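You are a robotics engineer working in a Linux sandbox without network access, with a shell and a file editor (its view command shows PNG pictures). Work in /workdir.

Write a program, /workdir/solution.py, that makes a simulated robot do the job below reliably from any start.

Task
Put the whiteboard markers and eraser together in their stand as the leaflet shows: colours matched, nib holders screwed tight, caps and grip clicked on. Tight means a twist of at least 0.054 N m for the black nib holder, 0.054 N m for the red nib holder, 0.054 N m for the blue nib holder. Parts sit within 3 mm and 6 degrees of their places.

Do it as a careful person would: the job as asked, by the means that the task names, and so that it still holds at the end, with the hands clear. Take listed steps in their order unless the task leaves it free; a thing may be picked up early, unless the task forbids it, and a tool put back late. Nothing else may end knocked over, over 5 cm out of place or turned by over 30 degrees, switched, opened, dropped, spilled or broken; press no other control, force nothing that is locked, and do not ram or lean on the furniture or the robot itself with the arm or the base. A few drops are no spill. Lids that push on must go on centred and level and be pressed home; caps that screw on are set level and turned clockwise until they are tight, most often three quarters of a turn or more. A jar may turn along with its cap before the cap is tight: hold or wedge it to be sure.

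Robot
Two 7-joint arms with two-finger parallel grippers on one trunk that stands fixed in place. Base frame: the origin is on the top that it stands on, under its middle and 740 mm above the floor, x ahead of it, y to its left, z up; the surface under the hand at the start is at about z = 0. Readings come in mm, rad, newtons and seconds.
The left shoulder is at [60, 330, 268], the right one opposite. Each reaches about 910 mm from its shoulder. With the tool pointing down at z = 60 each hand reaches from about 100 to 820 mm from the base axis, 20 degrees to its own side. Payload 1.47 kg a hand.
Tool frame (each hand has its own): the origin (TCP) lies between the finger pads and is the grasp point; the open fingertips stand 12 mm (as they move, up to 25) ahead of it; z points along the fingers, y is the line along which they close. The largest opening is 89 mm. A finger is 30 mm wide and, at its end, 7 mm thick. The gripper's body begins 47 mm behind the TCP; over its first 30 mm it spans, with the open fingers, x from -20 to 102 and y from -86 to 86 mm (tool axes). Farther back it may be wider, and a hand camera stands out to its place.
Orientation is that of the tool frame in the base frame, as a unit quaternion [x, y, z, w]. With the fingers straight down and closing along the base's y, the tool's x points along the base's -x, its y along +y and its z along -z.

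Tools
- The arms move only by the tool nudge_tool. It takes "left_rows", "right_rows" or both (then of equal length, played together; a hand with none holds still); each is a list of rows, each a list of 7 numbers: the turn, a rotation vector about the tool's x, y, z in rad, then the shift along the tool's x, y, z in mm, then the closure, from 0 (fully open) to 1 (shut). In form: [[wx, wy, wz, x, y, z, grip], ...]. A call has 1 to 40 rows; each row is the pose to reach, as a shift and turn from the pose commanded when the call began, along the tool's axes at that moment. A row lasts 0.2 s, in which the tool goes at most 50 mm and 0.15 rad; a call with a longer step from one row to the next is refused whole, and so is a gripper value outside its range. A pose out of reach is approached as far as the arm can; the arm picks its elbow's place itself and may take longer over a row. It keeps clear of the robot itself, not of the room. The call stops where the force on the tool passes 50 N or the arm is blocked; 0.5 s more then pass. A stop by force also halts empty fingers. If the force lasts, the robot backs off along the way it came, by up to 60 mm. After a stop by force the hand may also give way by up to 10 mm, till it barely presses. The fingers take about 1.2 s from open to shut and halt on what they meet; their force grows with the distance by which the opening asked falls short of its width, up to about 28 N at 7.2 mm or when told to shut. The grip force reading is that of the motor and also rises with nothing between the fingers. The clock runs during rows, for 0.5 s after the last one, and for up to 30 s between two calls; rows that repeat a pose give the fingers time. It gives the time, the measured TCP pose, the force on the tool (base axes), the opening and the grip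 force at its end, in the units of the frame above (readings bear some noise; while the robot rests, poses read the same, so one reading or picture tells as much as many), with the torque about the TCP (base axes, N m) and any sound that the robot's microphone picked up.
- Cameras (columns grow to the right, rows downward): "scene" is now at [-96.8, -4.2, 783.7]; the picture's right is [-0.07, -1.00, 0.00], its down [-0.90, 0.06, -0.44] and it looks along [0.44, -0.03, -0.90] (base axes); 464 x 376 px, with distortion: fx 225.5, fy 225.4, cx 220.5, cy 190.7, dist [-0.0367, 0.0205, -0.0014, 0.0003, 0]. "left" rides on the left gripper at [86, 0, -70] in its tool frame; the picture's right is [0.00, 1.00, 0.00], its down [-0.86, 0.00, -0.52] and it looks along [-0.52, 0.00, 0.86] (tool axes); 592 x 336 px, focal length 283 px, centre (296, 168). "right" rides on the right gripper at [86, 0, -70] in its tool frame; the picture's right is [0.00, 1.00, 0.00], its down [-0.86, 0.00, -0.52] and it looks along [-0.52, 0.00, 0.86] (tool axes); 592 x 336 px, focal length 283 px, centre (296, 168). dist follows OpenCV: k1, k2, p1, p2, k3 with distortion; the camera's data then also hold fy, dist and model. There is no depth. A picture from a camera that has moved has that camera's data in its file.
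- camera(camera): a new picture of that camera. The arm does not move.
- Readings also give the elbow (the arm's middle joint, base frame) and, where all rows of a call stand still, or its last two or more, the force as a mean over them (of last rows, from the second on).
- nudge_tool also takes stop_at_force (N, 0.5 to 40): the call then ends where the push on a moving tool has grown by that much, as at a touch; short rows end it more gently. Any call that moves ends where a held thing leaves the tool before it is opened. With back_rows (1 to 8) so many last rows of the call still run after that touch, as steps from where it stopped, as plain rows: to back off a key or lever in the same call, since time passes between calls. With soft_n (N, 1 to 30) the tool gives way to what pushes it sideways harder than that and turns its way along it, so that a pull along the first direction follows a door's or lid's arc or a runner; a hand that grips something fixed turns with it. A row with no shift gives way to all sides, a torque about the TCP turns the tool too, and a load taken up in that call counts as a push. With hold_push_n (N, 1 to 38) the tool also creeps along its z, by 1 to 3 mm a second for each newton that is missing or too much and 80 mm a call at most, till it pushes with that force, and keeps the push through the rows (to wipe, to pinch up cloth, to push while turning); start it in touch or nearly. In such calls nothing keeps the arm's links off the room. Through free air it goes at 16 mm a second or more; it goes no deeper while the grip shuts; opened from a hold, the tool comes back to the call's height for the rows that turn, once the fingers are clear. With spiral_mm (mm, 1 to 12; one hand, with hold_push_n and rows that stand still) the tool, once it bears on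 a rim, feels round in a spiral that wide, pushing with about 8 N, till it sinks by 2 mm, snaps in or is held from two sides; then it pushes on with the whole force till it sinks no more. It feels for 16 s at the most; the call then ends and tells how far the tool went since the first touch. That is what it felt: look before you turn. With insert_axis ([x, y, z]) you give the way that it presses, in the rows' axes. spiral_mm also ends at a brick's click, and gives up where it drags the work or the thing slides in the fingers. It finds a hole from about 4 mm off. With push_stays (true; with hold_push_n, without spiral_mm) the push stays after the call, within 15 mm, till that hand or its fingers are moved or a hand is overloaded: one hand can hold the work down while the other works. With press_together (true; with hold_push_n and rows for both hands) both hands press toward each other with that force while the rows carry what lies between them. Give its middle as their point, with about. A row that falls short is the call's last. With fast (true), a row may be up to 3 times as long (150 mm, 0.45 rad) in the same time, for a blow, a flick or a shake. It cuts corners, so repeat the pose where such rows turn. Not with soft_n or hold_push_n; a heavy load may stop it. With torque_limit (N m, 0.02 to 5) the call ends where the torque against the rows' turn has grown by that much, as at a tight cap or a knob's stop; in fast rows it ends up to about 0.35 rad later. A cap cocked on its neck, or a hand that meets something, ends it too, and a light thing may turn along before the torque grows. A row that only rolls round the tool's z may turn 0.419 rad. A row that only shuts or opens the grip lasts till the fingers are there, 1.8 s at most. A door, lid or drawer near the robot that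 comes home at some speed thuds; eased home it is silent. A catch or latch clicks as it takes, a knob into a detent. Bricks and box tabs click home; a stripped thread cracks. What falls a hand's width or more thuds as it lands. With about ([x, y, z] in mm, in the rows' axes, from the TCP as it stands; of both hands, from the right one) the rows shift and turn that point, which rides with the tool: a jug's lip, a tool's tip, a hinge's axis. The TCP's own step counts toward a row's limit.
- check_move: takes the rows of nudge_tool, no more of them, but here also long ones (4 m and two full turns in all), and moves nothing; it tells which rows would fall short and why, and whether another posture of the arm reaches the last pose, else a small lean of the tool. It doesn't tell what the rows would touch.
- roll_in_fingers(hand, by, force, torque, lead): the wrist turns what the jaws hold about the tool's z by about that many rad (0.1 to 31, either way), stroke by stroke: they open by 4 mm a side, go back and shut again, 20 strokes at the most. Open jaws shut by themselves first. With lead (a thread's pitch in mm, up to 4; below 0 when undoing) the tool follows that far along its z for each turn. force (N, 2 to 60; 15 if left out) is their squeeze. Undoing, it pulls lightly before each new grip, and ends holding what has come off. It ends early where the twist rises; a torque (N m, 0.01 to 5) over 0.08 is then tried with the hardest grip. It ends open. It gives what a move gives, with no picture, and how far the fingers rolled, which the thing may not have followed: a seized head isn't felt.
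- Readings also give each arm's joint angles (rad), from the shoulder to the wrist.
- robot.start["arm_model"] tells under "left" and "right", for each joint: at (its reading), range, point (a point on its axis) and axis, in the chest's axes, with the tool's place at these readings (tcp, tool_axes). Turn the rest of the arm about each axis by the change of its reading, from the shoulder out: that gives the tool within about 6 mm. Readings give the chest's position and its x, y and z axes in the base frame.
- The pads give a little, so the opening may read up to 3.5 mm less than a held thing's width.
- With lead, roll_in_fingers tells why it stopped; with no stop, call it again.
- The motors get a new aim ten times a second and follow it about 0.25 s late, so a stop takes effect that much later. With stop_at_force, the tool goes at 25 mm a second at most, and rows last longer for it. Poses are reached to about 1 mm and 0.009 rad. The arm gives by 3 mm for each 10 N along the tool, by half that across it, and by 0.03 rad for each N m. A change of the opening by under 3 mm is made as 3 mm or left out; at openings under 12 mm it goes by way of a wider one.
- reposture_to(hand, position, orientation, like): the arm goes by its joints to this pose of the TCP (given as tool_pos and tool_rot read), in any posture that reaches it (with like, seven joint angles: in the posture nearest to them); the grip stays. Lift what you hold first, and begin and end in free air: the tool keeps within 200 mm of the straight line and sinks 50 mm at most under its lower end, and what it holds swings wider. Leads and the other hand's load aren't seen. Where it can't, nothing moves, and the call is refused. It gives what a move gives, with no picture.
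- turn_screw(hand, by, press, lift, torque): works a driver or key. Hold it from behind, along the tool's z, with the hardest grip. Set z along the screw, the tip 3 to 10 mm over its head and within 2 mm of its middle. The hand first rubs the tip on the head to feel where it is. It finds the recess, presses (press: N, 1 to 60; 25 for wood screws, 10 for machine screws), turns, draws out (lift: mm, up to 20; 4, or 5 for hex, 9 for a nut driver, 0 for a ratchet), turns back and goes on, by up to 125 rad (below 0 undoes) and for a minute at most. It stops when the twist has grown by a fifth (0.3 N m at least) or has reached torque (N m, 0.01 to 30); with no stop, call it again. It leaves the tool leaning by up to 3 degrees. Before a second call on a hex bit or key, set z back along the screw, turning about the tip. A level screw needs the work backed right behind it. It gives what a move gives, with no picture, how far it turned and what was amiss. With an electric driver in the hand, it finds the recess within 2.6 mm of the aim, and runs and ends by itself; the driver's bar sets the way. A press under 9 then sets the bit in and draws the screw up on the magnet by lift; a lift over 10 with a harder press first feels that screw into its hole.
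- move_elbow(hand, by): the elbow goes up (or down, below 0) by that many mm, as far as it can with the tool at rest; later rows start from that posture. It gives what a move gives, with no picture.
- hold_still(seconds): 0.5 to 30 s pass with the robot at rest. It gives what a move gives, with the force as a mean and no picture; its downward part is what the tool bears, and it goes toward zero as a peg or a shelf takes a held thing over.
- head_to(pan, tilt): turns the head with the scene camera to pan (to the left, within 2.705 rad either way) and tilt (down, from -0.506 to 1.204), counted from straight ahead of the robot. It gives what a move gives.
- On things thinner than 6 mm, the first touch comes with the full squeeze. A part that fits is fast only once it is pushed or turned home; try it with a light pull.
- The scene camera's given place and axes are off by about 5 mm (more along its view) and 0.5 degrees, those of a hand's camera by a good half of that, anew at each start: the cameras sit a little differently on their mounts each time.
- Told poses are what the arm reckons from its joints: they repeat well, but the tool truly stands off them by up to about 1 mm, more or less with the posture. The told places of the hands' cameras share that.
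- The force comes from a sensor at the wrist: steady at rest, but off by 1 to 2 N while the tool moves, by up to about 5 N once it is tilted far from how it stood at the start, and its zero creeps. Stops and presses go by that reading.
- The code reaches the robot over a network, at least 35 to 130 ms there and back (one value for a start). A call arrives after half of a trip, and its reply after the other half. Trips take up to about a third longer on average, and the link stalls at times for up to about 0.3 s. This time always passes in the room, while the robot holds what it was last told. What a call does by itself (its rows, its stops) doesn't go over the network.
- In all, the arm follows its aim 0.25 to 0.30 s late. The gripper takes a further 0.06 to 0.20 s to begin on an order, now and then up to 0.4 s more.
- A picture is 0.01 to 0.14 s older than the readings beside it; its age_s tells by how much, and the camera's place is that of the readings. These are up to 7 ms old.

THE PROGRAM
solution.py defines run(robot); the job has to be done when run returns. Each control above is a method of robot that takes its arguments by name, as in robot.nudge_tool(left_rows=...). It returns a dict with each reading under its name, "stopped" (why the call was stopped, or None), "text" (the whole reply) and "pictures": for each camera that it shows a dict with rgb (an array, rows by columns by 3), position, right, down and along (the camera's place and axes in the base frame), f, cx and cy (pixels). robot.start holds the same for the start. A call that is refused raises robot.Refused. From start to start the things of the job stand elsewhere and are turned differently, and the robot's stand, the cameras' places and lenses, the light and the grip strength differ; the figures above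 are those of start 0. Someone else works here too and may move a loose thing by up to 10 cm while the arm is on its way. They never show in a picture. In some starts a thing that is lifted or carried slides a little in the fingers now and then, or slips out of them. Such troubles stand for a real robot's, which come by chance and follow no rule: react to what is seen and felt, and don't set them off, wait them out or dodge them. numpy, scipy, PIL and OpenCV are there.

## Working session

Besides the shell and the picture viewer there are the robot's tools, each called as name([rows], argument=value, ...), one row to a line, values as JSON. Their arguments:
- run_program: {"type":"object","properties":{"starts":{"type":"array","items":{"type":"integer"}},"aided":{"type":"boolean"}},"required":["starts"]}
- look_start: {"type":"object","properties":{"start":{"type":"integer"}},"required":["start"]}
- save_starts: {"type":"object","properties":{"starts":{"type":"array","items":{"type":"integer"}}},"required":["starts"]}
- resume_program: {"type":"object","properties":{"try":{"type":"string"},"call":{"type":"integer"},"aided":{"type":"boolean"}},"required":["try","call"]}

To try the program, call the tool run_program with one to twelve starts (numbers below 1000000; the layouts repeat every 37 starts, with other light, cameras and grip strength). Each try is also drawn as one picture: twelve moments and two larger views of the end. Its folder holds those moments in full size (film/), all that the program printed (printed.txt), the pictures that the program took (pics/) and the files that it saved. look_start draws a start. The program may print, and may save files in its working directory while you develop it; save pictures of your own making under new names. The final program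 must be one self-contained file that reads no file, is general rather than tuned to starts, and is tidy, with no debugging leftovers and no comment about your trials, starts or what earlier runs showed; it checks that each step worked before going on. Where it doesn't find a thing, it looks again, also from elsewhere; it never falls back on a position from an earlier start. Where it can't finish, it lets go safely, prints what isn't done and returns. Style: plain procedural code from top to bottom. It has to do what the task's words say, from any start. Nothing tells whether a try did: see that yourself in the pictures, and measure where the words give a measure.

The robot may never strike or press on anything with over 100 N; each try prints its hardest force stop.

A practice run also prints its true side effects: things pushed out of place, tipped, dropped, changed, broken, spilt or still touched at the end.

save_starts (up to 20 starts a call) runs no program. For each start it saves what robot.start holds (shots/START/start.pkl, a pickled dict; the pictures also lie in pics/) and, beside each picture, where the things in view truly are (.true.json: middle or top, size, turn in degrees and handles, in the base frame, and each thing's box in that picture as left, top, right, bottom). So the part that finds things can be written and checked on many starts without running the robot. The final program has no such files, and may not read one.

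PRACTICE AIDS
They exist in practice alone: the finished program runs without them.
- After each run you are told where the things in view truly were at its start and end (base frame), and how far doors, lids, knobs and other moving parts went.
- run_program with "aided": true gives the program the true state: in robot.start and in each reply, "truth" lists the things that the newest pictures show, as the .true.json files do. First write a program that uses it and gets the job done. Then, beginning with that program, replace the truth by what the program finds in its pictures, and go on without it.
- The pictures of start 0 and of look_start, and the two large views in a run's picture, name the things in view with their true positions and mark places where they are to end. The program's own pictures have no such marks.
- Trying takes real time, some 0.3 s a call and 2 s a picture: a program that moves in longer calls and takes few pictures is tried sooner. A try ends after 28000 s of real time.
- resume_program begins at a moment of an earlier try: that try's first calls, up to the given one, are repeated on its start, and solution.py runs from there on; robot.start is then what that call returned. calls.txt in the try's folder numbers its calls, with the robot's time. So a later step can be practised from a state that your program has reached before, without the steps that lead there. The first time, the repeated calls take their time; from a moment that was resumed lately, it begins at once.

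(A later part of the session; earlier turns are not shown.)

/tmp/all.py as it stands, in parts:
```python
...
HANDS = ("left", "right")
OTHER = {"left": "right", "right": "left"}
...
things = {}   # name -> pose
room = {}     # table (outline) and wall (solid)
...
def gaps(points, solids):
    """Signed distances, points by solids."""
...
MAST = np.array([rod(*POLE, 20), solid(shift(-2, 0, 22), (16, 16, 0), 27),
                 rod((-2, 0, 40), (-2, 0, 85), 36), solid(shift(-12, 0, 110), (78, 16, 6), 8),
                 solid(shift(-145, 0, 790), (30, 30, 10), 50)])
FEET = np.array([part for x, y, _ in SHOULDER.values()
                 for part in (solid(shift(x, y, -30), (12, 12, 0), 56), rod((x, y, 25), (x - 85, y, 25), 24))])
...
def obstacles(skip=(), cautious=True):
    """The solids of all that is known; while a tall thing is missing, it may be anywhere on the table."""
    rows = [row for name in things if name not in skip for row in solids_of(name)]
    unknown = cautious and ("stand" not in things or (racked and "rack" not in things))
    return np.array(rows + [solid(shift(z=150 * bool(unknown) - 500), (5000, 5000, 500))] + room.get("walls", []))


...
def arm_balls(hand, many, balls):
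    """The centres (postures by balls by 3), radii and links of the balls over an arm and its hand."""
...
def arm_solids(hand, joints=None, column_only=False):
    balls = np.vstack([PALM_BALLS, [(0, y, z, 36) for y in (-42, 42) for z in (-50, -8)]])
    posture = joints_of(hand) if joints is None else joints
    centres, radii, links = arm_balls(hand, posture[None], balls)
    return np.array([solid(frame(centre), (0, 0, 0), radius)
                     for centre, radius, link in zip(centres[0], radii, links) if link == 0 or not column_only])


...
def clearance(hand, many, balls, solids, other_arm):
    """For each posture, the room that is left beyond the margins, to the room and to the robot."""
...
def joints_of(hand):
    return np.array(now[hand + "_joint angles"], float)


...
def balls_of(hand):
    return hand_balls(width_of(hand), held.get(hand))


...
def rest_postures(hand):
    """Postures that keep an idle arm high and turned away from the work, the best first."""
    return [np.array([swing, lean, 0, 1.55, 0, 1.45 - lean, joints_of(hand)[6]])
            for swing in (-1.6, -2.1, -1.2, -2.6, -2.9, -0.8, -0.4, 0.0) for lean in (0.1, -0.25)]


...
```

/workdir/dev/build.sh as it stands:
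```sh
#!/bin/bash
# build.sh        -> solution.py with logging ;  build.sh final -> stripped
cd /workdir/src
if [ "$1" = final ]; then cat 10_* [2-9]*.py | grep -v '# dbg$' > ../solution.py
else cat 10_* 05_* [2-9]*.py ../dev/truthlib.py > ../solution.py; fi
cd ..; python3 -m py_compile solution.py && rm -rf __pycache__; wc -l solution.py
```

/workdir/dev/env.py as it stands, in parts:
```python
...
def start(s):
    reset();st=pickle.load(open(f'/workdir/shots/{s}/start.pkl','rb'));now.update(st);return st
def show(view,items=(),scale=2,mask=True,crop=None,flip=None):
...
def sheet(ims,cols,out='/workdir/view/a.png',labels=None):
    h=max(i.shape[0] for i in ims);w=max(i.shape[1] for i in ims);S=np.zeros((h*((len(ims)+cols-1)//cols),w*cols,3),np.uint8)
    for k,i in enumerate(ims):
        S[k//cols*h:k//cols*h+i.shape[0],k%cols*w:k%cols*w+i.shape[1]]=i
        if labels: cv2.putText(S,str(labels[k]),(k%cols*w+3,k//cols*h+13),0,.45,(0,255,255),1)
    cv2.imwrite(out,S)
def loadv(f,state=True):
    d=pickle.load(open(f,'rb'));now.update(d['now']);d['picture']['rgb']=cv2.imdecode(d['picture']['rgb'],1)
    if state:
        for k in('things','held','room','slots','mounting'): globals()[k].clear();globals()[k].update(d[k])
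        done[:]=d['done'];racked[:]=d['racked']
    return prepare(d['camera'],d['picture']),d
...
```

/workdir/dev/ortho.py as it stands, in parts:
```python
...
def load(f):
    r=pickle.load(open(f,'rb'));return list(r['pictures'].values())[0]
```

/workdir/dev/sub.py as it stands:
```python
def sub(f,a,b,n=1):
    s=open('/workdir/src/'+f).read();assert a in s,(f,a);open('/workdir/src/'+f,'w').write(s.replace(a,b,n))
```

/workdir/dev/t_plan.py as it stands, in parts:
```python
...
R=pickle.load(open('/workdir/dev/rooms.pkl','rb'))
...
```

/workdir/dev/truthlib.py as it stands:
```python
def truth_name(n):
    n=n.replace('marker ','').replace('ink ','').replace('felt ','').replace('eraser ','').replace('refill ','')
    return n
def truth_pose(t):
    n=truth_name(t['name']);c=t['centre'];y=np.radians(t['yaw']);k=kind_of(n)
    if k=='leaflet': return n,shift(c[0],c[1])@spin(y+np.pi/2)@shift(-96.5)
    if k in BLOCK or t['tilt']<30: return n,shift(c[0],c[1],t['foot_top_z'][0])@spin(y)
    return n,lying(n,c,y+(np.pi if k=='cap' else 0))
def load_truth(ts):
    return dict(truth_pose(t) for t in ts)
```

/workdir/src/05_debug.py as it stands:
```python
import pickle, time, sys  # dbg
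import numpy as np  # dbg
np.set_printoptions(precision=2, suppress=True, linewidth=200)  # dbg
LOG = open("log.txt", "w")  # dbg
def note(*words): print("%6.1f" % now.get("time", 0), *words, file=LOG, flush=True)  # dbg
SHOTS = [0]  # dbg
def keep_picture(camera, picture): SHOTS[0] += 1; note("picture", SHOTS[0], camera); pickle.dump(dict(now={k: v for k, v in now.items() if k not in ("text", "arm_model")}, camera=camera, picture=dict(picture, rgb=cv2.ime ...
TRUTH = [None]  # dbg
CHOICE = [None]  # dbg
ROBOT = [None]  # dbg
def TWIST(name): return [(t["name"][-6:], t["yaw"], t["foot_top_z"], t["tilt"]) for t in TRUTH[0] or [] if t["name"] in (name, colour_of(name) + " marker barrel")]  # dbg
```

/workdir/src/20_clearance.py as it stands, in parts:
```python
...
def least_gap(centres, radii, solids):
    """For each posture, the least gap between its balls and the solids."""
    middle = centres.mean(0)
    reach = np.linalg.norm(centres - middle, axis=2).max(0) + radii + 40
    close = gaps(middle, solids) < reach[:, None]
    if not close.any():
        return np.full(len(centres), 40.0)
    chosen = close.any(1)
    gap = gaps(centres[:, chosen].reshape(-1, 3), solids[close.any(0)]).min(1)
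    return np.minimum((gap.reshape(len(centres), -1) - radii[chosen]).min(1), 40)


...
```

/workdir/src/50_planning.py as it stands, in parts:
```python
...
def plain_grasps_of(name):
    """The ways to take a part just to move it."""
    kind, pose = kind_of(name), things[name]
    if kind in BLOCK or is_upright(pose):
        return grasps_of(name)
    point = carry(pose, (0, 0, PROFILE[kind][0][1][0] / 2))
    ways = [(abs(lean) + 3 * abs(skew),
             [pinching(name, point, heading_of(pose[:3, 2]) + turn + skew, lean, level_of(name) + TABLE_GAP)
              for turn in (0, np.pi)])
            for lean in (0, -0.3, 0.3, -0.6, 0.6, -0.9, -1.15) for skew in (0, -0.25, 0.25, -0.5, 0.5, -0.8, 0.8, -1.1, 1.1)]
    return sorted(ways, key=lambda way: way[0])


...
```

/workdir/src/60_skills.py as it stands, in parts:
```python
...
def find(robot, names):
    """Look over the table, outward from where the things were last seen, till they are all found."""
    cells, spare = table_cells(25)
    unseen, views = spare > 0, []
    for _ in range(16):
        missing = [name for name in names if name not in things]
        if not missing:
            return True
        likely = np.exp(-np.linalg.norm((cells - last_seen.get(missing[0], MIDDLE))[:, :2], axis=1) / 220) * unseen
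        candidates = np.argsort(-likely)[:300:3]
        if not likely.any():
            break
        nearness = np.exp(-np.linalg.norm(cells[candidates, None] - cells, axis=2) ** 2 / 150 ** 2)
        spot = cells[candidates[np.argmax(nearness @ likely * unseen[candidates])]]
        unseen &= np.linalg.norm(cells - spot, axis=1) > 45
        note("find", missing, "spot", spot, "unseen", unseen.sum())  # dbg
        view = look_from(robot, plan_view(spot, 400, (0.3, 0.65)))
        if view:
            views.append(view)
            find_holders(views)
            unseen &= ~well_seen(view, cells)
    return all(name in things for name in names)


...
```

```bash
cd /workdir; cat > /tmp/t.py <<'EOF'
__name__='x';exec(open('/workdir/dev/t_plan.py').read())
note=lambda *a:None
def why(h,q,b=None):
    b=balls_of(h) if b is None else b;c,r,l=arm_balls(h,q[None],b);c=c[0];m=l>0;O=obstacles()
    o=[]
    for nm,S in(('room',O),('mast',np.vstack([MAST,FEET])),('other',arm_solids(OTHER[h]))):
        g=gaps(c[m],S)-r[m,None];i,j=np.unravel_index(g.argmin(),g.shape);o.append('%s %.0f (link %d, solid %d/%d)'%(nm,g.min(),l[m][i],j,len(S)))
    return '; '.join(o)
for s in range(37):
    st=start(s);things['leaflet']=R[s][0];room.update(R[s][1])
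    for h in HANDS:
        c=clearance(h,joints_of(h)[None],balls_of(h),obstacles(),arm_solids(OTHER[h]))[0]
        if c<12: print(s,h,round(c),why(h,joints_of(h)))
st=start(2);things['leaflet']=R[2][0];room.update(R[2][1]);h='right'
g=np.array([0.94,-0.21,-0.06,2.12,0.36,1.12,-1.36]);print(why(h,g),why(h,joints_of(h)))
print(clearance(h,np.linspace(joints_of(h),g,8),balls_of(h),obstacles(),arm_solids(OTHER[h])))
for q in rest_postures('left')[:4]: print(clearance('left',np.linspace(joints_of('left'),q,8),balls_of('left'),obstacles(),arm_solids('right')))
EOF
python3 /tmp/t.py
```

```text
30 right 4 room 4 (link 7, solid 0/6); mast 174 (link 1, solid 8/9); other 244 (link 7, solid 8/41)
room 68 (link 1, solid 2/6); mast 172 (link 1, solid 8/9); other 29 (link 7, solid 38/41) room 68 (link 1, solid 2/6); mast 171 (link 1, solid 8/9); other 148 (link 7, solid 37/41)
[14.   14.   14.   14.   14.   14.   14.    3.06]
[14. 14. 14. 14. 14. 14. 14. 14.]
[14. 14. 14. 14. 14. 14. 14. 14.]
[14. 14. 14. 14. 14. 14. 14. 14.]
[14. 14. 14. 14. 14. 14. 14. 14.]
```

```bash
cd /workdir; python3 - <<'EOF'
exec(open('/workdir/dev/sub.py').read())
sub('20_clearance.py','+ radii + 40','+ radii + 50')
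sub('20_clearance.py','np.full(len(centres), 40.0)','np.full(len(centres), 50.0)')
sub('20_clearance.py','.min(1), 40)','.min(1), 50)')
sub('50_planning.py','-0.8, 0.8, -1.1, 1.1)]','-0.8, 0.8, -1.1, 1.1, -1.3, 1.3)]')
sub('50_planning.py','(0, -0.3, 0.3, -0.6, 0.6, -0.9, -1.15)','(0, -0.3, 0.3, -0.6, 0.6, 0.72, -0.9, -1.15)')
sub('60_skills.py','note("find", missing,','note("find", len(missing), missing[0],')
EOF
dev/build.sh; python3 dev/t_plan.py "[35]"
```

```text
1545 solution.py
35 *red nib holder(move l 4.5 0.8 -> 1.6 2s) *red cap(move r 0.3 0.5 -> 1.5 0s) 21s
```

run_program(starts=[2], aided=true)

```text
start 2: the program ran to its end; ended at 1218 s after 894 calls; force stops 0; side effects: none; picture: runs/018_start2/film.png
truly, at the start (base frame, mm): marker stand middle [262.0, 80.0, 18.0], turned -87.0 degrees; black marker barrel middle [245.0, 366.0, 48.0], turned -106.0 degrees; black ink cartridge middle [283.0, 297.0, 49.0], turned -106.0 degrees; red marker barrel middle [229.0, 313.0, 48.0], turned -106.0 degrees; red ink cartridge middle [314.0, 402.0, 49.0], turned -106.0 degrees; blue marker barrel middle [261.0, 418.0, 48.0], turned -106.0 degrees; blue ink cartridge middle [299.0, 350.0, 49.0], turned -106.0 degrees; felt pad middle [411.0, 86.0, 9.0], turned -159.0 degrees; black nib holder middle [204.0, -290.0, 9.0], turned -76.0 degrees; black marker cap middle [195.0, -205.0, 11.0], turned -133.0 degrees; red nib holder middle [261.0, -195.0, 9.0], turned 86.0 degrees; red marker cap middle [273.0, -307.0, 11.0], turned -6.0 degrees; blue nib holder middle [343.0, -353.0, 9.0], turned -92.0 degrees; eraser grip middle [413.0, -55.0, 10.0], turned 1.0 degrees; leaflet middle [604.0, -14.0, 133.0], turned -86.0 degrees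; refill rack middle [272.0, 358.0, 15.0], turned -106.0 degrees
truly, at the end (base frame, mm): marker stand middle [254.0, 81.0, 18.0], turned -87.0 degrees; black marker barrel middle [256.0, 202.0, 51.0], turned -64.0 degrees; red marker barrel middle [259.0, 144.0, 51.0], turned -84.0 degrees; blue marker barrel middle [262.0, 86.0, 51.0], turned -129.0 degrees; felt pad middle [258.0, -6.0, 40.0], turned -87.0 degrees; black marker cap middle [256.0, 202.0, 124.0], turned -162.0 degrees; red marker cap middle [258.0, 144.0, 124.0], turned 18.0 degrees; blue nib holder middle [262.0, 86.0, 110.0], turned -40.0 degrees; blue marker cap middle [457.0, -300.0, 10.0], turned -144.0 degrees; eraser grip middle [258.0, -6.0, 55.0], turned -87.0 degrees
Not done: black cap, red cap, blue cap
```

```bash
cd /workdir; grep -v "   bear" runs/018_start2/log.txt | cut -c1-200 | awk '/black nib holder$/{n++} n<1 || (n==1 && c++<60)' | grep -v picture | head -150
```

```text
   0.0 calibrate left 0.94 [0.13 0.36 1.04]
   0.0 calibrate right 0.96 [ 3.77 -1.62  3.8 ]
   0.0 leaflet 0.76
   0.0 find 16 stand spot [325.   0.  10.] unseen 1710
   9.6 find 5 black nib holder spot [250.  50.  10.] unseen 1470
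   9.6 find 5 black nib holder spot [ 225. -100.   10.] unseen 1462
  11.9 ===== black barrel
  11.9 plan black barrel right (0.45, np.float64(0.47), np.float64(0.1))
  29.4 gripped black barrel right 20.9 [0.19 0.34 0.56] [0.2 0.  0.3]
  40.5 gate black barrel [ 0.22 -0.36  0.26] [-0.1 -0.2 -0.2]
  42.1 down black barrel [ 0.22  0.14 24.46] [0.5 0.1 0. ] 20.9
  46.7   * nudge_tool stopped in row 2 (right hand): it sank and bears again, or is held from two sides; the commanded pose is now the measured one []
  46.7 spiral black barrel [0.52 0.44 0.46] [-0.2 -0.1  0.9] 3.9] chest position: [0.1, -0.0, 268.2] chest axes: [[1.0, 0.0, 0.0], [0.0, 1.0, 0.0], [0.0, 0.0, 1.0]] head pan, tilt: [0.061, 1.147] stop
  49.9 ===== red barrel
  49.9 plan red barrel right (0.0, np.float64(0.45), np.float64(0.08))
  61.7 gripped red barrel right 20.3 [ 0.3  0.5 -0.3] [-0.1  0.2 -0.3]
  71.5 gate red barrel [-0.04  0.17  0.1 ] [ 0.4  0.2 -0.6]
  73.1 down red barrel [ 0.16  0.37 26.5 ] [ 0.1 -0.2  0.2] 20.3
  91.9 spiral red barrel [ 0.26 -3.63 -0.4 ] [-2.7  4.9  6.2] ght joints allow a turn about the tool's z of: [3.316, -4.014] the right tool went since the first touch: [-0.2, -4.3, 0.1] chest position
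  98.0 ===== blue barrel
  98.0 plan blue barrel left (0.0, np.float64(0.94), np.float64(0.34))
 122.7 gripped blue barrel left 20.9 [0.3 0.  0.4] [ 0.1 -0.2  0. ]
 134.1 gate blue barrel [-0.18  0.49 -0.1 ] [ 0.2 -0.3 -0.2]
 135.7 down blue barrel [ 0.12 -0.31 27.2 ] [ 0.   0.1 -0.2] 20.9
 154.4 spiral blue barrel [-1.68  1.09 -0.2 ] [ 2.6 -4.3  8.3] left joints allow a turn about the tool's z of: [2.269, -4.712] the left tool went since the first touch: [-2.3, 1.9, -0.7] chest positio
 161.6 ===== black cartridge
 161.6 plan black cartridge right (0.0, np.float64(0.57), np.float64(0.42))
 187.8 gripped black cartridge right 12.1 [ 0.2  -0.1   0.16] [0.4 0.  0.1]
 196.3 gate black cartridge [ 0.39 -0.55 -0.34] [ 0.3  0.4 -0.5]
 203.1 down black cartridge [-0.21  0.05 -0.54] [ 0.3 -0.2  0.3] 12.1
 207.1 ===== red cartridge
 207.1 plan red cartridge left (0.0, np.float64(0.43), np.float64(0.57))
 227.8 gripped red cartridge left 12.1 [ 0.3   0.4  -0.14] [-0.1 -0.1  0.1]
 237.4 gate red cartridge [-0.34  0.37  0.26] [ 0.1 -0.1 -0.2]
 244.4 down red cartridge [-0.94 -0.03 -1.54] [0.2 0.1 0.6] 12.1
 248.4 ===== blue cartridge
 248.4 plan blue cartridge left (0.0, np.float64(0.49), np.float64(0.33))
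 257.4 gripped blue cartridge left 12.1 [ 0.5  -0.1  -0.24] [ 0.1 -0.1  0. ]
 268.3 gate blue cartridge [-0.18 -0.31  0.36] [ 0.3 -0.2 -0.3]
 269.8 down blue cartridge [ 0.42 -0.81 69.46] [0.  0.1 0.7] 12.1
 278.7   * nudge_tool stopped in row 2 (left hand): it sank and bears again, or is held from two sides; the commanded pose is now the measured one []
 278.7 spiral blue cartridge [ 2.02  0.79 -2.44] [-0.3  0.1  1.3] 71.9] chest position: [0.1, -0.0, 268.2] chest axes: [[1.0, 0.0, 0.0], [0.0, 1.0, 0.0], [0.0, 0.0, 1.0]] head pan, tilt: [0.061, 1.147
 282.6 ===== black nib holder
 282.6 plan black nib holder right (0.8, np.float64(1.29), np.float64(0.37))
 302.9 gripped black nib holder right 20.9 [ 0.39 -0.13 -0.28] [ 0.3 -0.5 -0.4]
 316.6 gate black nib holder [ 0.27  0.84 -0.22] [-0.4 -1.3 -0.1]
 318.7 down black nib holder [-0.43 -0.16  0.28] [0.2 0.3 0.6] 20.9
 338.1 stroke black nib holder right 0.0 14.4 [-0.3 -0.1  0.2] [ 0.87  0.43  0.39  1.77 -0.19  0.97 -1.02] [('barrel', -147.0, [8.0, 94.0], 0), ('holder', 176.0, [93.0, 137.0], 0)]
 340.1    turned [0.79 1.05 6.  ] [ 0.1 -0.6  5.5] [-0.16, -0.03, 0.0]
 348.4 stroke black nib holder right 2.4 14.4 [0.1 0.  0. ] [ 0.83  0.44  0.44  1.77 -0.23  0.98 -1.  ] [('barrel', -155.0, [8.0, 94.0], 0), ('holder', 39.0, [92.0, 136.0], 1)]
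 350.4    turned [0.89 1.25 5.7 ] [-1.3 -2.   5.9] [-0.16, 0.05, 0.0]
 359.1 stroke black nib holder right 4.8 14.0 [-0.1  0.   0. ] [ 0.79  0.45  0.48  1.76 -0.25  0.99 -0.98] [('barrel', -165.0, [8.0, 94.0], 0), ('holder', -100.0, [92.0, 136.0], 0)]
 361.1    turned [0.19 0.55 5.4 ] [ 0.2 -0.6  5.4] [-0.18, -0.06, 0.01]
 368.6 stroke black nib holder right 7.2 14.0 [0.  0.1 0. ] [ 0.76  0.46  0.52  1.77 -0.26  0.98 -0.98] [('barrel', -174.0, [8.0, 94.0], 0), ('holder', 123.0, [91.0, 135.0], 0)]
 370.6    turned [ 0.79 -0.15  5.4 ] [ 0.1 -0.4  5.9] [-0.15, -0.1, 0.0]
 379.4 stroke black nib holder right 9.6 14.4 [-0.1  0.   0.3] [ 0.74  0.47  0.54  1.77 -0.28  0.98 -0.97] [('barrel', 179.0, [8.0, 94.0], 0), ('holder', -15.0, [90.0, 134.0], 0)]
 381.4    turned [1.29 1.05 4.  ] [ 0.2 -1.6  5.2] [-0.11, -0.15, 0.01]
 389.8 stroke black nib holder right 12.0 14.4 [ 0.   0.  -0.1] [ 0.73  0.47  0.56  1.76 -0.29  0.99 -0.96] [('barrel', 173.0, [8.0, 94.0], 0), ('holder', -152.0, [90.0, 134.0], 0)]
 391.7    turned [1.69 1.25 3.5 ] [ 0.4 -1.1  6.6] [-0.1, 0.0, 0.01]
 400.2 stroke black nib holder right 14.4 14.4 [ 0.1 -0.1 -0.1] [ 0.72  0.48  0.57  1.76 -0.3   0.99 -0.95] [('barrel', 166.0, [8.0, 94.0], 0), ('holder', 71.0, [89.0, 133.0], 0)]
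 402.3    turned [0.49 0.75 2.5 ] [ 0.1 -0.5  4.7] [-0.23, -0.1, 0.01]
 410.4 stroke black nib holder right 16.8 14.4 [-0.1 -0.1  0.1] [ 0.7   0.48  0.59  1.76 -0.3   0.99 -0.95] [('barrel', 159.0, [8.0, 94.0], 1), ('holder', -66.0, [89.0, 133.0], 1)]
 412.4    turned [1.49 0.75 2.8 ] [ 0.6 -1.5  4.6] [-0.19, -0.05, 0.01]
 419.9 stroke black nib holder right 19.2 14.4 [-0.1  0.1 -0.1] [ 0.7   0.48  0.59  1.76 -0.32  0.99 -0.93] [('barrel', 155.0, [8.0, 94.0], 0), ('holder', 156.0, [88.0, 132.0], 0)]
 427.5    hard [ 0.69  0.85 -4.01] [-0.8 -0.9 31.7] [-0.07, 0.11, 0.01] 0.01
 429.5    hard [ 0.69  0.45 -4.11] [-0.6 -0.4 34.4] [-0.1, 0.02, 0.03] 0.01
 430.7    hard [ 0.49  0.55 -4.21] [-0.6 -1.  34.3] [-0.17, 0.06, 0.05] 0.01
 431.9    hard [ 0.69  0.45 -4.21] [-0.8 -1.3 34.5] [-0.16, 0.05, 0.06] 0.01
 433.1    hard [ 0.29  0.55 -4.21] [-0.5 -1.3 33.8] [-0.14, 0.03, 0.06] 0.01
 434.3    hard [ 0.89 -0.05 -4.21] [-1.3 -0.9 33.6] [-0.21, -0.03, 0.05] 0.01
 435.5    hard [ 1.09 -0.05 -4.21] [-0.4 -1.4 32.8] [-0.1, -0.02, 0.06] 0.01
 438.2    hard [ 0.09  0.65 -4.41] [-0.9 -0.6 36.7] [-0.08, -0.02, 0.07] 0.01
 453.2 stroke black nib holder right 21.6 14.4 [-0.1  0.   0.1] [ 0.7   0.49  0.59  1.76 -0.32  0.99 -0.94] [('barrel', 56.0, [8.0, 94.0], 0), ('holder', 19.0, [88.0, 132.0], 0)]
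 462.4    hard [ 0.39  1.05 -3.7 ] [-1.7 -0.1 38.7] [-0.07, -0.06, 0.06] 0.0
 463.6    hard [ 0.69  0.95 -3.6 ] [-0.6  0.3 38.5] [-0.15, -0.06, 0.05] 0.0
 464.8    hard [ 0.89  0.45 -3.6 ] [-0.9  0.1 37.5] [-0.03, -0.07, 0.06] 0.0
 467.6    hard [-0.11  0.45 -3.6 ] [ 0.6  0.  41.3] [-0.13, -0.14, 0.04] 0.0
 469.0    hard [ 0.59  0.75 -3.6 ] [ 0.5  0.1 41.2] [-0.13, 0.02, 0.03] 0.0
 470.2    hard [ 0.49  0.05 -3.7 ] [ 0.6  0.  40.8] [0.0, -0.12, 0.09] 0.0
 471.4    hard [ 0.09  0.45 -3.7 ] [ 0.7 -0.7 40.9] [-0.03, -0.03, 0.08] 0.0
 481.9 ===== red nib holder
 481.9 plan red nib holder right (0.2, np.float64(0.55), np.float64(0.9))
 493.3 gripped red nib holder right 21.2 [0.22 0.15 0.09] [-0.5  0.4  0.2]
 506.9 gate red nib holder [0.52 0.82 0.03] [ 0.6  0.5 -0.2]
 509.0 down red nib holder [-0.28 -0.28  0.03] [0.2 0.1 0.9] 20.9
 526.4 stroke red nib holder right 0.0 14.0 [0.  0.  0.1] [ 0.75  0.27  0.43  2.   -0.15  0.9  -1.62] [('barrel', -85.0, [8.0, 94.0], 1), ('holder', -28.0, [93.0, 137.0], 1)]
 528.4    turned [0.36 0.37 5.9 ] [-0.7 -0.6  6.4] [-0.14, 0.02, 0.01]
 534.4 stroke red nib holder right 2.4 14.4 [0.1 0.  0. ] [ 0.7   0.28  0.49  2.   -0.16  0.9  -1.61] [('barrel', -93.0, [8.0, 94.0], 1), ('holder', -166.0, [92.0, 136.0], 1)]
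 536.3    turned [0.76 0.37 6.1 ] [ 0.4 -0.9  4.6] [-0.12, -0.02, 0.02]
 543.1 stroke red nib holder right 4.8 14.4 [ 0.1 -0.1  0. ] [ 0.66  0.29  0.53  2.   -0.19  0.91 -1.58] [('barrel', -104.0, [8.0, 94.0], 0), ('holder', 57.0, [92.0, 136.0], 0)]
 545.1    turned [1.46 0.37 5.4 ] [-0.1 -1.1  6.5] [-0.14, -0.05, 0.02]
 551.3 stroke red nib holder right 7.2 14.4 [ 0.3  0.1 -0.3] [ 0.63  0.29  0.57  2.   -0.21  0.91 -1.57] [('barrel', -113.0, [8.0, 94.0], 0), ('holder', -80.0, [91.0, 135.0], 0)]
 553.5    turned [0.16 0.07 4.7 ] [-0.2  0.   4.6] [-0.08, -0.03, 0.01]
 559.5 stroke red nib holder right 9.6 14.4 [-0.1  0.2 -0.1] [ 0.6   0.3   0.6   2.   -0.22  0.91 -1.56] [('barrel', -119.0, [8.0, 94.0], 0), ('holder', 142.0, [90.0, 135.0], 0)]
```

View /workdir/runs/018_start2/film.png

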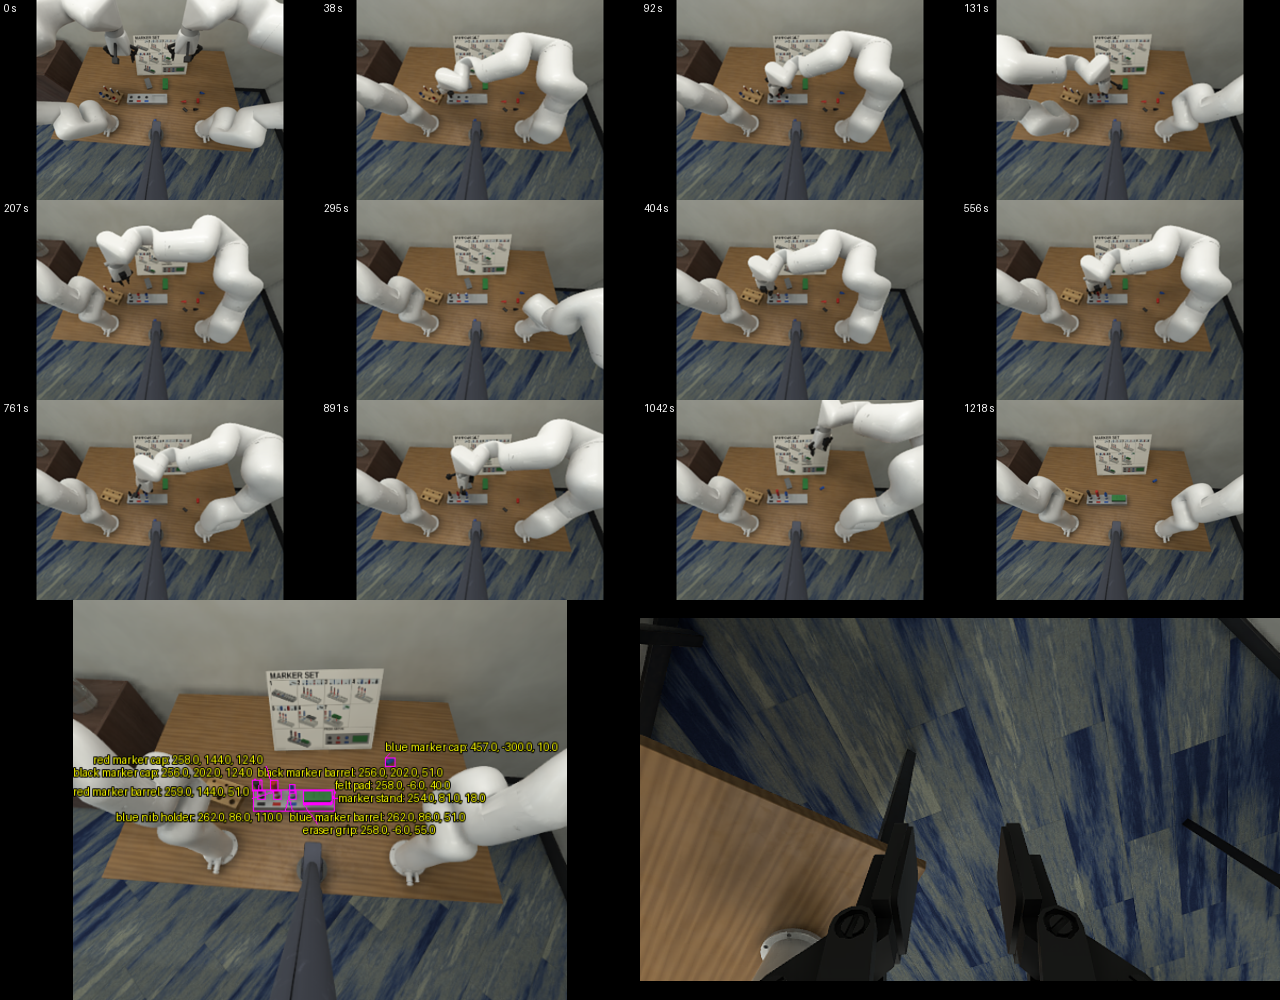

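```bash
cd /workdir; grep -v picture runs/018_start2/log.txt | awk '$1>590' | grep -v "turned\|stroke.* 1\?[0-9]\.[0-8] 14" | cut -c1-170 | awk '!/bear/ || ($1>820 && $1<850) || $1>1195' | head -150
```

```text
 605.3    hard [ 1.16  0.47 -3.91] [ 0.4 -1.9 33.9] [-0.15, 0.03, 0.03] 0.03
 606.5    hard [ 1.26  0.37 -4.31] [-0.2 -1.7 33.5] [-0.1, 0.0, 0.05] 0.03
 607.7    hard [ 0.66  0.37 -4.41] [-0.2 -1.8 32.9] [-0.13, 0.03, 0.07] 0.03
 609.7    hard [ 0.16 -0.13 -4.41] [-0.6 -1.8 34.2] [-0.11, 0.07, 0.06] 0.03
 610.9    hard [ 0.56 -0.03 -4.41] [-0.3 -1.3 33.9] [-0.09, 0.05, 0.06] 0.03
 612.0    hard [ 0.56 -0.13 -4.21] [-0.2 -1.5 33.5] [-0.11, 0.04, 0.05] 0.03
 613.2    hard [ 0.96 -0.23 -4.21] [-0.5 -1.2 32.6] [-0.12, 0.02, 0.05] 0.03
 615.2    hard [-0.34  0.57 -4.21] [-0.9 -2.6 36.1] [-0.19, 0.08, 0.06] 0.03
 629.3 stroke red nib holder right 21.6 14.0 [0.  0.  0.2] [ 0.59  0.31  0.62  2.   -0.22  0.91 -1.56] [('barrel', 121.0, [8.0, 94.0], 0), ('holder', 178.0, [88.0, 132.0]
 637.7    hard [-0.14  0.47 -3.6 ] [-0.4 -1.4 39.4] [-0.22, 0.02, 0.07] 0.02
 638.9    hard [ 0.36  0.47 -3.6 ] [-0.5 -1.4 38.6] [-0.24, 0.03, 0.07] 0.02
 640.1    hard [ 0.36  0.47 -3.7 ] [-0.6 -1.5 38.2] [-0.2, 0.02, 0.07] 0.02
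 641.3    hard [ 0.76  0.47 -3.7 ] [-0.2 -1.1 38.1] [-0.23, 0.1, 0.08] 0.02
 642.7    hard [ 0.66  0.27 -3.7 ] [-0.2  0.  36.9] [-0.07, -0.05, 0.08] 0.02
 644.7    hard [-0.14  0.97 -4.  ] [-0.2 -0.8 38.7] [-0.15, 0.08, 0.06] 0.02
 645.9    hard [ 0.26  0.57 -4.  ] [-0.3 -1.1 38. ] [-0.12, 0.04, 0.06] 0.02
 647.8    hard [-0.04  0.37 -3.9 ] [ 0.6 -0.3 38.9] [0.05, 0.02, 0.06] 0.02
 661.2 stroke red nib holder right 24.0 14.0 [0.2 0.  0.1] [ 0.58  0.31  0.62  2.   -0.23  0.9  -1.55] [('barrel', -14.0, [8.0, 94.0], 0), ('holder', 43.0, [88.0, 132.0],
 669.7    hard [-0.44  0.87 -3.9 ] [-0.9 -2.1 42.1] [-0.16, 0.08, 0.07] 0.01
 670.9    hard [-0.44  0.87 -3.9 ] [-1.3 -1.  41.8] [-0.12, 0.1, 0.07] 0.01
 673.8    hard [ 0.76  0.07 -3.8 ] [-0.2 -0.7 44. ] [-0.09, 0.06, 0.09] 0.01
 675.0    hard [ 0.56  0.17 -3.8 ] [ 0.2 -1.  43.4] [-0.08, 0.03, 0.09] 0.01
 687.3 ===== blue nib holder
 687.3 plan blue nib holder right (0.0, np.float64(0.49), np.float64(0.66))
 701.8 gripped blue nib holder right 20.9 [-0.49  0.42  0.29] [ 0.2 -1.   0.6]
 714.9 gate blue nib holder [-0.18 -0.41 -0.12] [ 0.7 -0.2  0.1]
 716.7 down blue nib holder [-0.28  0.59 -0.52] [-0.8  0.2  0. ] 20.9
 815.5    hard [ 0.32  0.69 -4.11] [-0.4 -2.  33.7] [-0.14, 0.03, 0.04] 0.01
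 816.7    hard [ 0.22  0.59 -4.11] [-0.3 -1.  33.6] [-0.09, 0.03, 0.05] 0.01
 817.9    hard [ 0.22  0.39 -4.11] [-0.2 -0.6 33.3] [-0.14, 0.04, 0.06] 0.01
 819.1    hard [ 0.62  0.89 -4.21] [-0.6 -1.3 33.6] [-0.19, 0.11, 0.06] 0.01
 820.3    hard [ 0.02  0.59 -4.21] [-0.3 -2.  34.2] [-0.18, 0.04, 0.08] 0.01
 821.5    hard [ 0.42  0.49 -4.21] [ 0.3 -1.  32.4] [-0.09, 0.07, 0.11] 0.01
 822.2    bear 35 [-0.8 -0.7 34. ] [ 0.42  0.89 -4.21] []
 823.5    hard [ 0.12  0.59 -4.21] [-0.4 -0.4 33.5] [0.01, 0.02, 0.04] 0.01
 824.7    hard [ 0.22  0.69 -4.21] [ 0.  -0.5 33.7] [-0.05, 0.06, 0.07] 0.01
 825.5    bear 0 [ 1.4  1.9 22. ] [-0.48 -0.51 -4.11] []
 826.3    bear 0 [ 1.8  4.3 11.5] [-1.08 -2.01 -3.91] []
 827.1    bear 0 [2.  5.1 2.5] [-1.38 -2.31 -3.61] []
 827.9    bear 0 [1.8 3.8 1.4] [-1.08 -1.91 -3.51] []
 828.7    bear 0 [2.2 2.3 2.8] [-1.08 -1.61 -3.71] []
 829.5    bear 0 [1.4 3.  0.5] [-0.88 -1.61 -3.61] []
 830.3    bear 0 [1.  1.7 0.3] [-0.78 -1.21 -3.71] []
 837.1 stroke blue nib holder right 21.6 14.4 [ 0.2 -0.1  0.1] [ 0.46  0.13  0.66  2.21 -0.1   0.84 -1.43] [('barrel', 75.0, [8.0, 94.0], 0), ('holder', 165.0, [88.0, 132
 837.9    bear 40 [ 0.1 -1.6  7.6] [0.42 1.09 0.  ] []
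 838.7    bear 40 [-0.6 -1.4 12.9] [ 0.42  1.19 -0.1 ] []
 839.5    bear 40 [-0.6 -1.1 17.4] [ 0.22  0.99 -0.2 ] []
 840.2    bear 40 [-1.2 -1.3 23.6] [ 1.12  1.09 -0.4 ] []
 841.0    bear 40 [ 0.1 -0.1 25.3] [-0.08  0.29 -2.6 ] []
 841.9    bear 40 [-0.7 -1.7 29.7] [ 0.82  0.89 -3.4 ] []
 842.6    bear 40 [-0.5 -1.6 35.3] [ 0.52  1.09 -3.6 ] []
 843.4    bear 40 [ 0.1 -1.  38.7] [ 0.42 -0.11 -3.7 ] []
 844.6    hard [ 0.32  0.19 -3.8 ] [-0.4 -1.3 38.7] [-0.08, 0.03, 0.06] 0.01
 845.8    hard [ 0.22  0.09 -3.8 ] [-0.1 -0.5 38.2] [-0.15, 0.05, 0.05] 0.01
 847.0    hard [ 0.22 -0.01 -3.8 ] [ 0.1 -0.9 38.1] [-0.08, 0.13, 0.06] 0.01
 848.2    hard [ 0.02  0.09 -3.8 ] [ 0.  -1.4 37.2] [-0.02, 0.08, 0.06] 0.01
 849.0    bear 40 [-0.4 -1.6 40.8] [ 0.22 -0.01 -3.9 ] []
 850.2    hard [ 0.02  0.19 -3.9 ] [-0.9 -0.9 40.9] [-0.11, 0.08, 0.07] 0.01
 851.4    hard [ 0.22  0.09 -3.9 ] [-0.2 -0.9 40. ] [-0.08, 0.15, 0.09] 0.01
 852.6    hard [ 0.12  0.09 -3.9 ] [-0.6 -1.  39.8] [-0.06, 0.11, 0.06] 0.01
 853.8    hard [ 0.12 -0.11 -3.9 ] [-0.4 -1.1 39.6] [-0.05, 0.12, 0.06] 0.01
 865.9 stroke blue nib holder right 24.0 14.4 [0.  0.  0.1] [ 0.49  0.13  0.62  2.21 -0.09  0.83 -1.44] [('barrel', -59.0, [8.0, 94.0], 0), ('holder', 31.0, [88.0, 132.0]
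 874.5    hard [ 0.32  0.39 -3.8 ] [-1.1 -2.  43.9] [-0.15, 0.19, 0.04] 0.0
 875.6    hard [ 0.22  0.49 -3.8 ] [-0.7 -2.4 43.5] [-0.11, 0.23, 0.07] 0.0
 876.9    hard [ 0.12  0.19 -3.8 ] [-1.4 -0.9 42.5] [-0.11, 0.13, 0.08] 0.0
 878.1    hard [ 0.42  0.29 -3.8 ] [-0.3 -2.3 42.4] [-0.09, 0.11, 0.12] 0.0
 888.9 ===== black cap
 892.4 plan black cap right (0.0, np.float64(0.36), np.float64(0.57))
 901.0 gripped black cap right 20.9 [-0.08 -0.04 -0.31] [0.8 0.6 0.6]
 914.5 gate black cap [-0.51 -0.18  0.39] [ 0.  -1.5  0.3]
 917.7 down black cap [0.59 0.22 0.29] [-0.4  0.2  2.3] 20.9
 921.7 ===== red cap
 928.5 plan red cap left (0.6, np.float64(0.95), np.float64(0.79))
 958.0 gripped red cap left 20.9 [-1.14  0.15  0.18] [ 0.4 -0.2  0.2]
 971.6 gate red cap [ 0.09 -0.68 -0.09] [1.1 0.2 0.6]
 975.1 down red cap [-0.61 -0.58  1.51] [0.1 0.  1.5] 20.9
 978.3 ===== blue cap
 995.8 plan blue cap None (0.6, np.float64(0.95), np.float64(0.79))
1005.9 gripped blue cap right 20.9 [ 0.18 -0.03  0.15] [0.4 0.4 0.4]
1023.5 laid blue cap [ 386.72 -206.7    10.5 ]
1023.5 plan blue cap right (0.2, np.float64(0.41), np.float64(0.63))
1028.7 moved blue cap [ 386.72 -206.7    10.5 ] [ 365.62 -200.83   10.5 ]
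1028.7 plan blue cap right (0.0, np.float64(0.35), np.float64(0.51))
1035.5 touched blue cap [ 0.39  0.53 11.89] [0.6 0.8 0. ]
1038.1 find 1 blue cap spot [ 375. -200.   10.] unseen 1626
1042.1 plan blue cap right (0.0, np.float64(0.3), np.float64(0.53))
1051.9 touched blue cap [1.09 0.13 8.89] [0.9 0.7 0.2]
1055.1 find 1 blue cap spot [ 375. -200.   10.] unseen 1626
1058.2 plan blue cap right (0.6, np.float64(0.29), np.float64(0.71))
1065.5 touched blue cap [ 0.67  0.21 12.18] [0.8 0.1 0.7]
1067.9 find 1 blue cap spot [ 375. -275.   10.] unseen 1626
1071.9 plan blue cap right (0.6, np.float64(0.28), np.float64(0.7))
1081.0 touched blue cap [ 0.03 -0.56 11.78] [ 0.9 -0.2  0.3]
1083.5 find 1 blue cap spot [ 400. -250.   10.] unseen 1626
1087.0 plan blue cap right (1.0, np.float64(0.38), np.float64(0.9))
1090.6 off the way right None [-0.68 -0.02  0.75  2.48  0.03  0.68 -0.59] [-0.18 -0.02  0.26  2.48  0.01  0.67 -0.58]
1094.1 touched blue cap [ 1.   0.4 15.8] [ 0.  -0.1  1.7]
1096.6 find 1 blue cap spot [ 425. -325.   10.] unseen 1626
1100.8 plan blue cap right (1.0, np.float64(0.38), np.float64(0.89))
1105.1 off the way right None [-0.67 -0.03  0.74  2.48  0.03  0.68 -0.59] [-0.16 -0.02  0.24  2.48  0.01  0.67 -0.58]
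1108.4 touched blue cap [ 1.2  0.6 16.9] [ 0.2 -0.4  0. ]
1110.8 ===== pad
1110.8 plan pad left (0.0, np.float64(0.36), np.float64(0.5))
1116.2 off the way right None [-0.87 -0.02  0.06  1.77  0.01  1.32 -0.62] [-0.55 -0.02 -0.25  1.77  0.    1.31 -0.61]
1117.6 off the way right None [-1.07  0.04 -0.12  1.66  0.    1.33 -0.6 ] [-0.75  0.04 -0.46  1.66  0.02  1.33 -0.61]
1131.5 gripped pad left 43.9 [-0.    0.1   0.33] [ 1.  -0.4  0.3]
1142.9 gate pad [ 0.09 -0.02  0.43] [ 0.9 -0.4  0. ]
1144.5 down pad [ 0.39 -0.72  4.23] [ 0.2 -0.2  0.1] 43.9
1161.8 spiral pad [-6.41  1.58 -0.07] [4.  0.6 6.4] left joints allow a turn about the tool's z of: [2.618, -3.491] the left tool went since the first touch: [-6.8, 2.2, 
1167.3 ===== grip
1167.3 plan grip left (0.0, np.float64(0.31), np.float64(0.22))
1176.4 gripped grip left 43.9 [0.4  0.1  0.23] [ 0.9 -0.5  0.8]
1185.8 gate grip [-0.91 -0.32  0.03] [ 0.9 -0.5  0. ]
1187.4 down grip [ 0.99 -0.62  0.53] [0.1 0.1 0.9] 43.9
1199.2 press grip [ 0.09 -0.32  1.3 ] [0.  0.  1.1]
1200.0    bear 10 [-1.6  1.9  7.6] [ 0.2 -0.3 -0.2] []
1200.8    bear 10 [-1.4  2.4 12.1] [ 0.2 -0.5 -0.4] []
1201.6    bear 10 [ 0.  -1.4  8.1] [ 0.2  0.  -0.2] []
1202.4    bear 16 [-0.4  1.6 14.8] [ 0.2 -0.2 -0.5] []
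1203.2    bear 22 [-2.1  3.1 22.7] [ 0.3 -0.8 -0.7] []
1204.0   * nudge_tool None ['heard: snap']
1204.0    bear 28 [-2.1  1.9 26. ] [ 0.  -0.7 -1.6] ['snap']
1204.8    bear 28 [-1.8  0.4 27.1] [ 0.  -0.7 -1.6] ['snap']
1205.6    bear 34 [-1.7  1.5 33.8] [ 0.1 -0.8 -1.7] ['snap']
1206.4    bear 0 [ 1.5 -5.3 19.7] [-0.1 -0.4 -1.4] ['snap']
1207.2    bear 0 [ 3.1 -3.6  7.2] [-1.5  1.1 -1.2] ['snap']
1207.9    bear 0 [ 0.4 -1.1  2.4] [-2.4  3.1 -1.1] ['snap']
1208.7    bear 0 [ 0.4 -0.4  0.6] [-2.5  3.3 -1.1] ['snap']
1213.9 off the way left None [-0.97  0.01  0.25  1.86  0.05  1.17 -0.66] [-0.67  0.01 -0.05  1.86  0.06  1.17 -0.66]
```

```bash
cd /workdir; ls runs/018_start2 | wc -l; cat > /tmp/t.py <<'EOF'
exec(open('/workdir/dev/env.py').read())
note=lambda *a:None
ims=[];lab=[]
for f in sorted(glob.glob('/workdir/runs/018_start2/v*.pkl')):
    d=pickle.load(open(f,'rb'));t=d['now']['time']
    T={x['name']:x for x in d['truth'] or []}
    if 975<t<1112 and 'blue marker cap' in T:
        x=T['blue marker cap'];print(f[-8:],t,x['centre'],x['yaw'],x['tilt'],x['foot_top_z'],d['things'].get('blue cap',np.eye(4))[:3,3])
        v,d=loadv(f);ims.append(show(v,scale=2,mask=False,crop=(x['centre'],130)));lab.append('%.0f'%t)
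sheet(ims,6,labels=lab)
EOF
python3 /tmp/t.py; awk '$2>1015 && $2<1040' runs/018_start2/calls.txt | head -30 | cut -c1-200; head -5 runs/018_start2/calls.txt | cut -c1-200
```

```text
74
v043.pkl 978.3 [91.0, 9.0, 11.0] 20.0 90 [0.0, 21.0] [107.91  15.16  10.5 ]
v044.pkl 978.3 [91.0, 9.0, 11.0] 20.0 90 [0.0, 21.0] [107.91  15.16  10.5 ]
v045.pkl 978.3 [91.0, 9.0, 11.0] 20.0 90 [0.0, 21.0] [107.91  15.16  10.5 ]
v046.pkl 978.3 [91.0, 9.0, 11.0] 20.0 90 [0.0, 21.0] [107.91  15.16  10.5 ]
v047.pkl 995.8 [91.0, 9.0, 11.0] 20.0 90 [0.0, 21.0] [107.91  15.16  10.5 ]
v048.pkl 999.2 [91.0, 9.0, 11.0] 20.0 90 [0.0, 21.0] [107.91  15.16  10.5 ]
v049.pkl 1028.7 [380.0, -190.0, 10.0] -143.0 90 [-2.0, 23.0] [ 386.72 -206.7    10.5 ]
v050.pkl 1032.0 [380.0, -190.0, 10.0] -143.0 90 [-2.0, 23.0] [ 365.62 -200.83   10.5 ]
v051.pkl 1042.1 [379.0, -190.0, 10.0] -143.0 90 [-2.0, 23.0] [0. 0. 0.]
v052.pkl 1048.2 [379.0, -190.0, 10.0] -143.0 90 [-2.0, 23.0] [ 364.62 -200.83   10.5 ]
v053.pkl 1058.2 [416.0, -242.0, 11.0] -143.0 90 [-1.0, 22.0] [0. 0. 0.]
v054.pkl 1061.8 [416.0, -242.0, 11.0] -143.0 90 [-1.0, 22.0] [ 401.62 -252.83   10.5 ]
v055.pkl 1071.9 [414.0, -242.0, 10.0] -142.0 90 [-2.0, 23.0] [0. 0. 0.]
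v056.pkl 1076.6 [414.0, -242.0, 10.0] -142.0 90 [-2.0, 23.0] [ 399.82 -253.08   10.5 ]
v057.pkl 1087.0 [458.0, -301.0, 11.0] -143.0 90 [-2.0, 23.0] [0. 0. 0.]
v058.pkl 1090.6 [458.0, -301.0, 11.0] -143.0 90 [-2.0, 23.0] [ 443.62 -311.83   10.5 ]
v059.pkl 1100.8 [457.0, -300.0, 10.0] -143.0 90 [-2.0, 23.0] [0. 0. 0.]
v060.pkl 1105.1 [457.0, -300.0, 10.0] -143.0 90 [-2.0, 23.0] [ 442.62 -310.83   10.5 ]
766 1015.7 s reposture_to
767 1018.3 s nudge_tool
768 1020.5 s nudge_tool
769 1021.7 s nudge_tool
770 1023.5 s nudge_tool
771 1025.3 s nudge_tool
772 1027.1 s reposture_to
773 1028.7 s reposture_to
774 1028.8 s camera
775 1032.0 s reposture_to
776 1032.0 s camera
777 1035.5 s nudge_tool
778 1036.3 s nudge_tool
779 1038.1 s nudge_tool
1 2.3 s reposture_to
2 3.9 s reposture_to
3 6.2 s reposture_to
4 7.6 s reposture_to
5 9.6 s reposture_to
```

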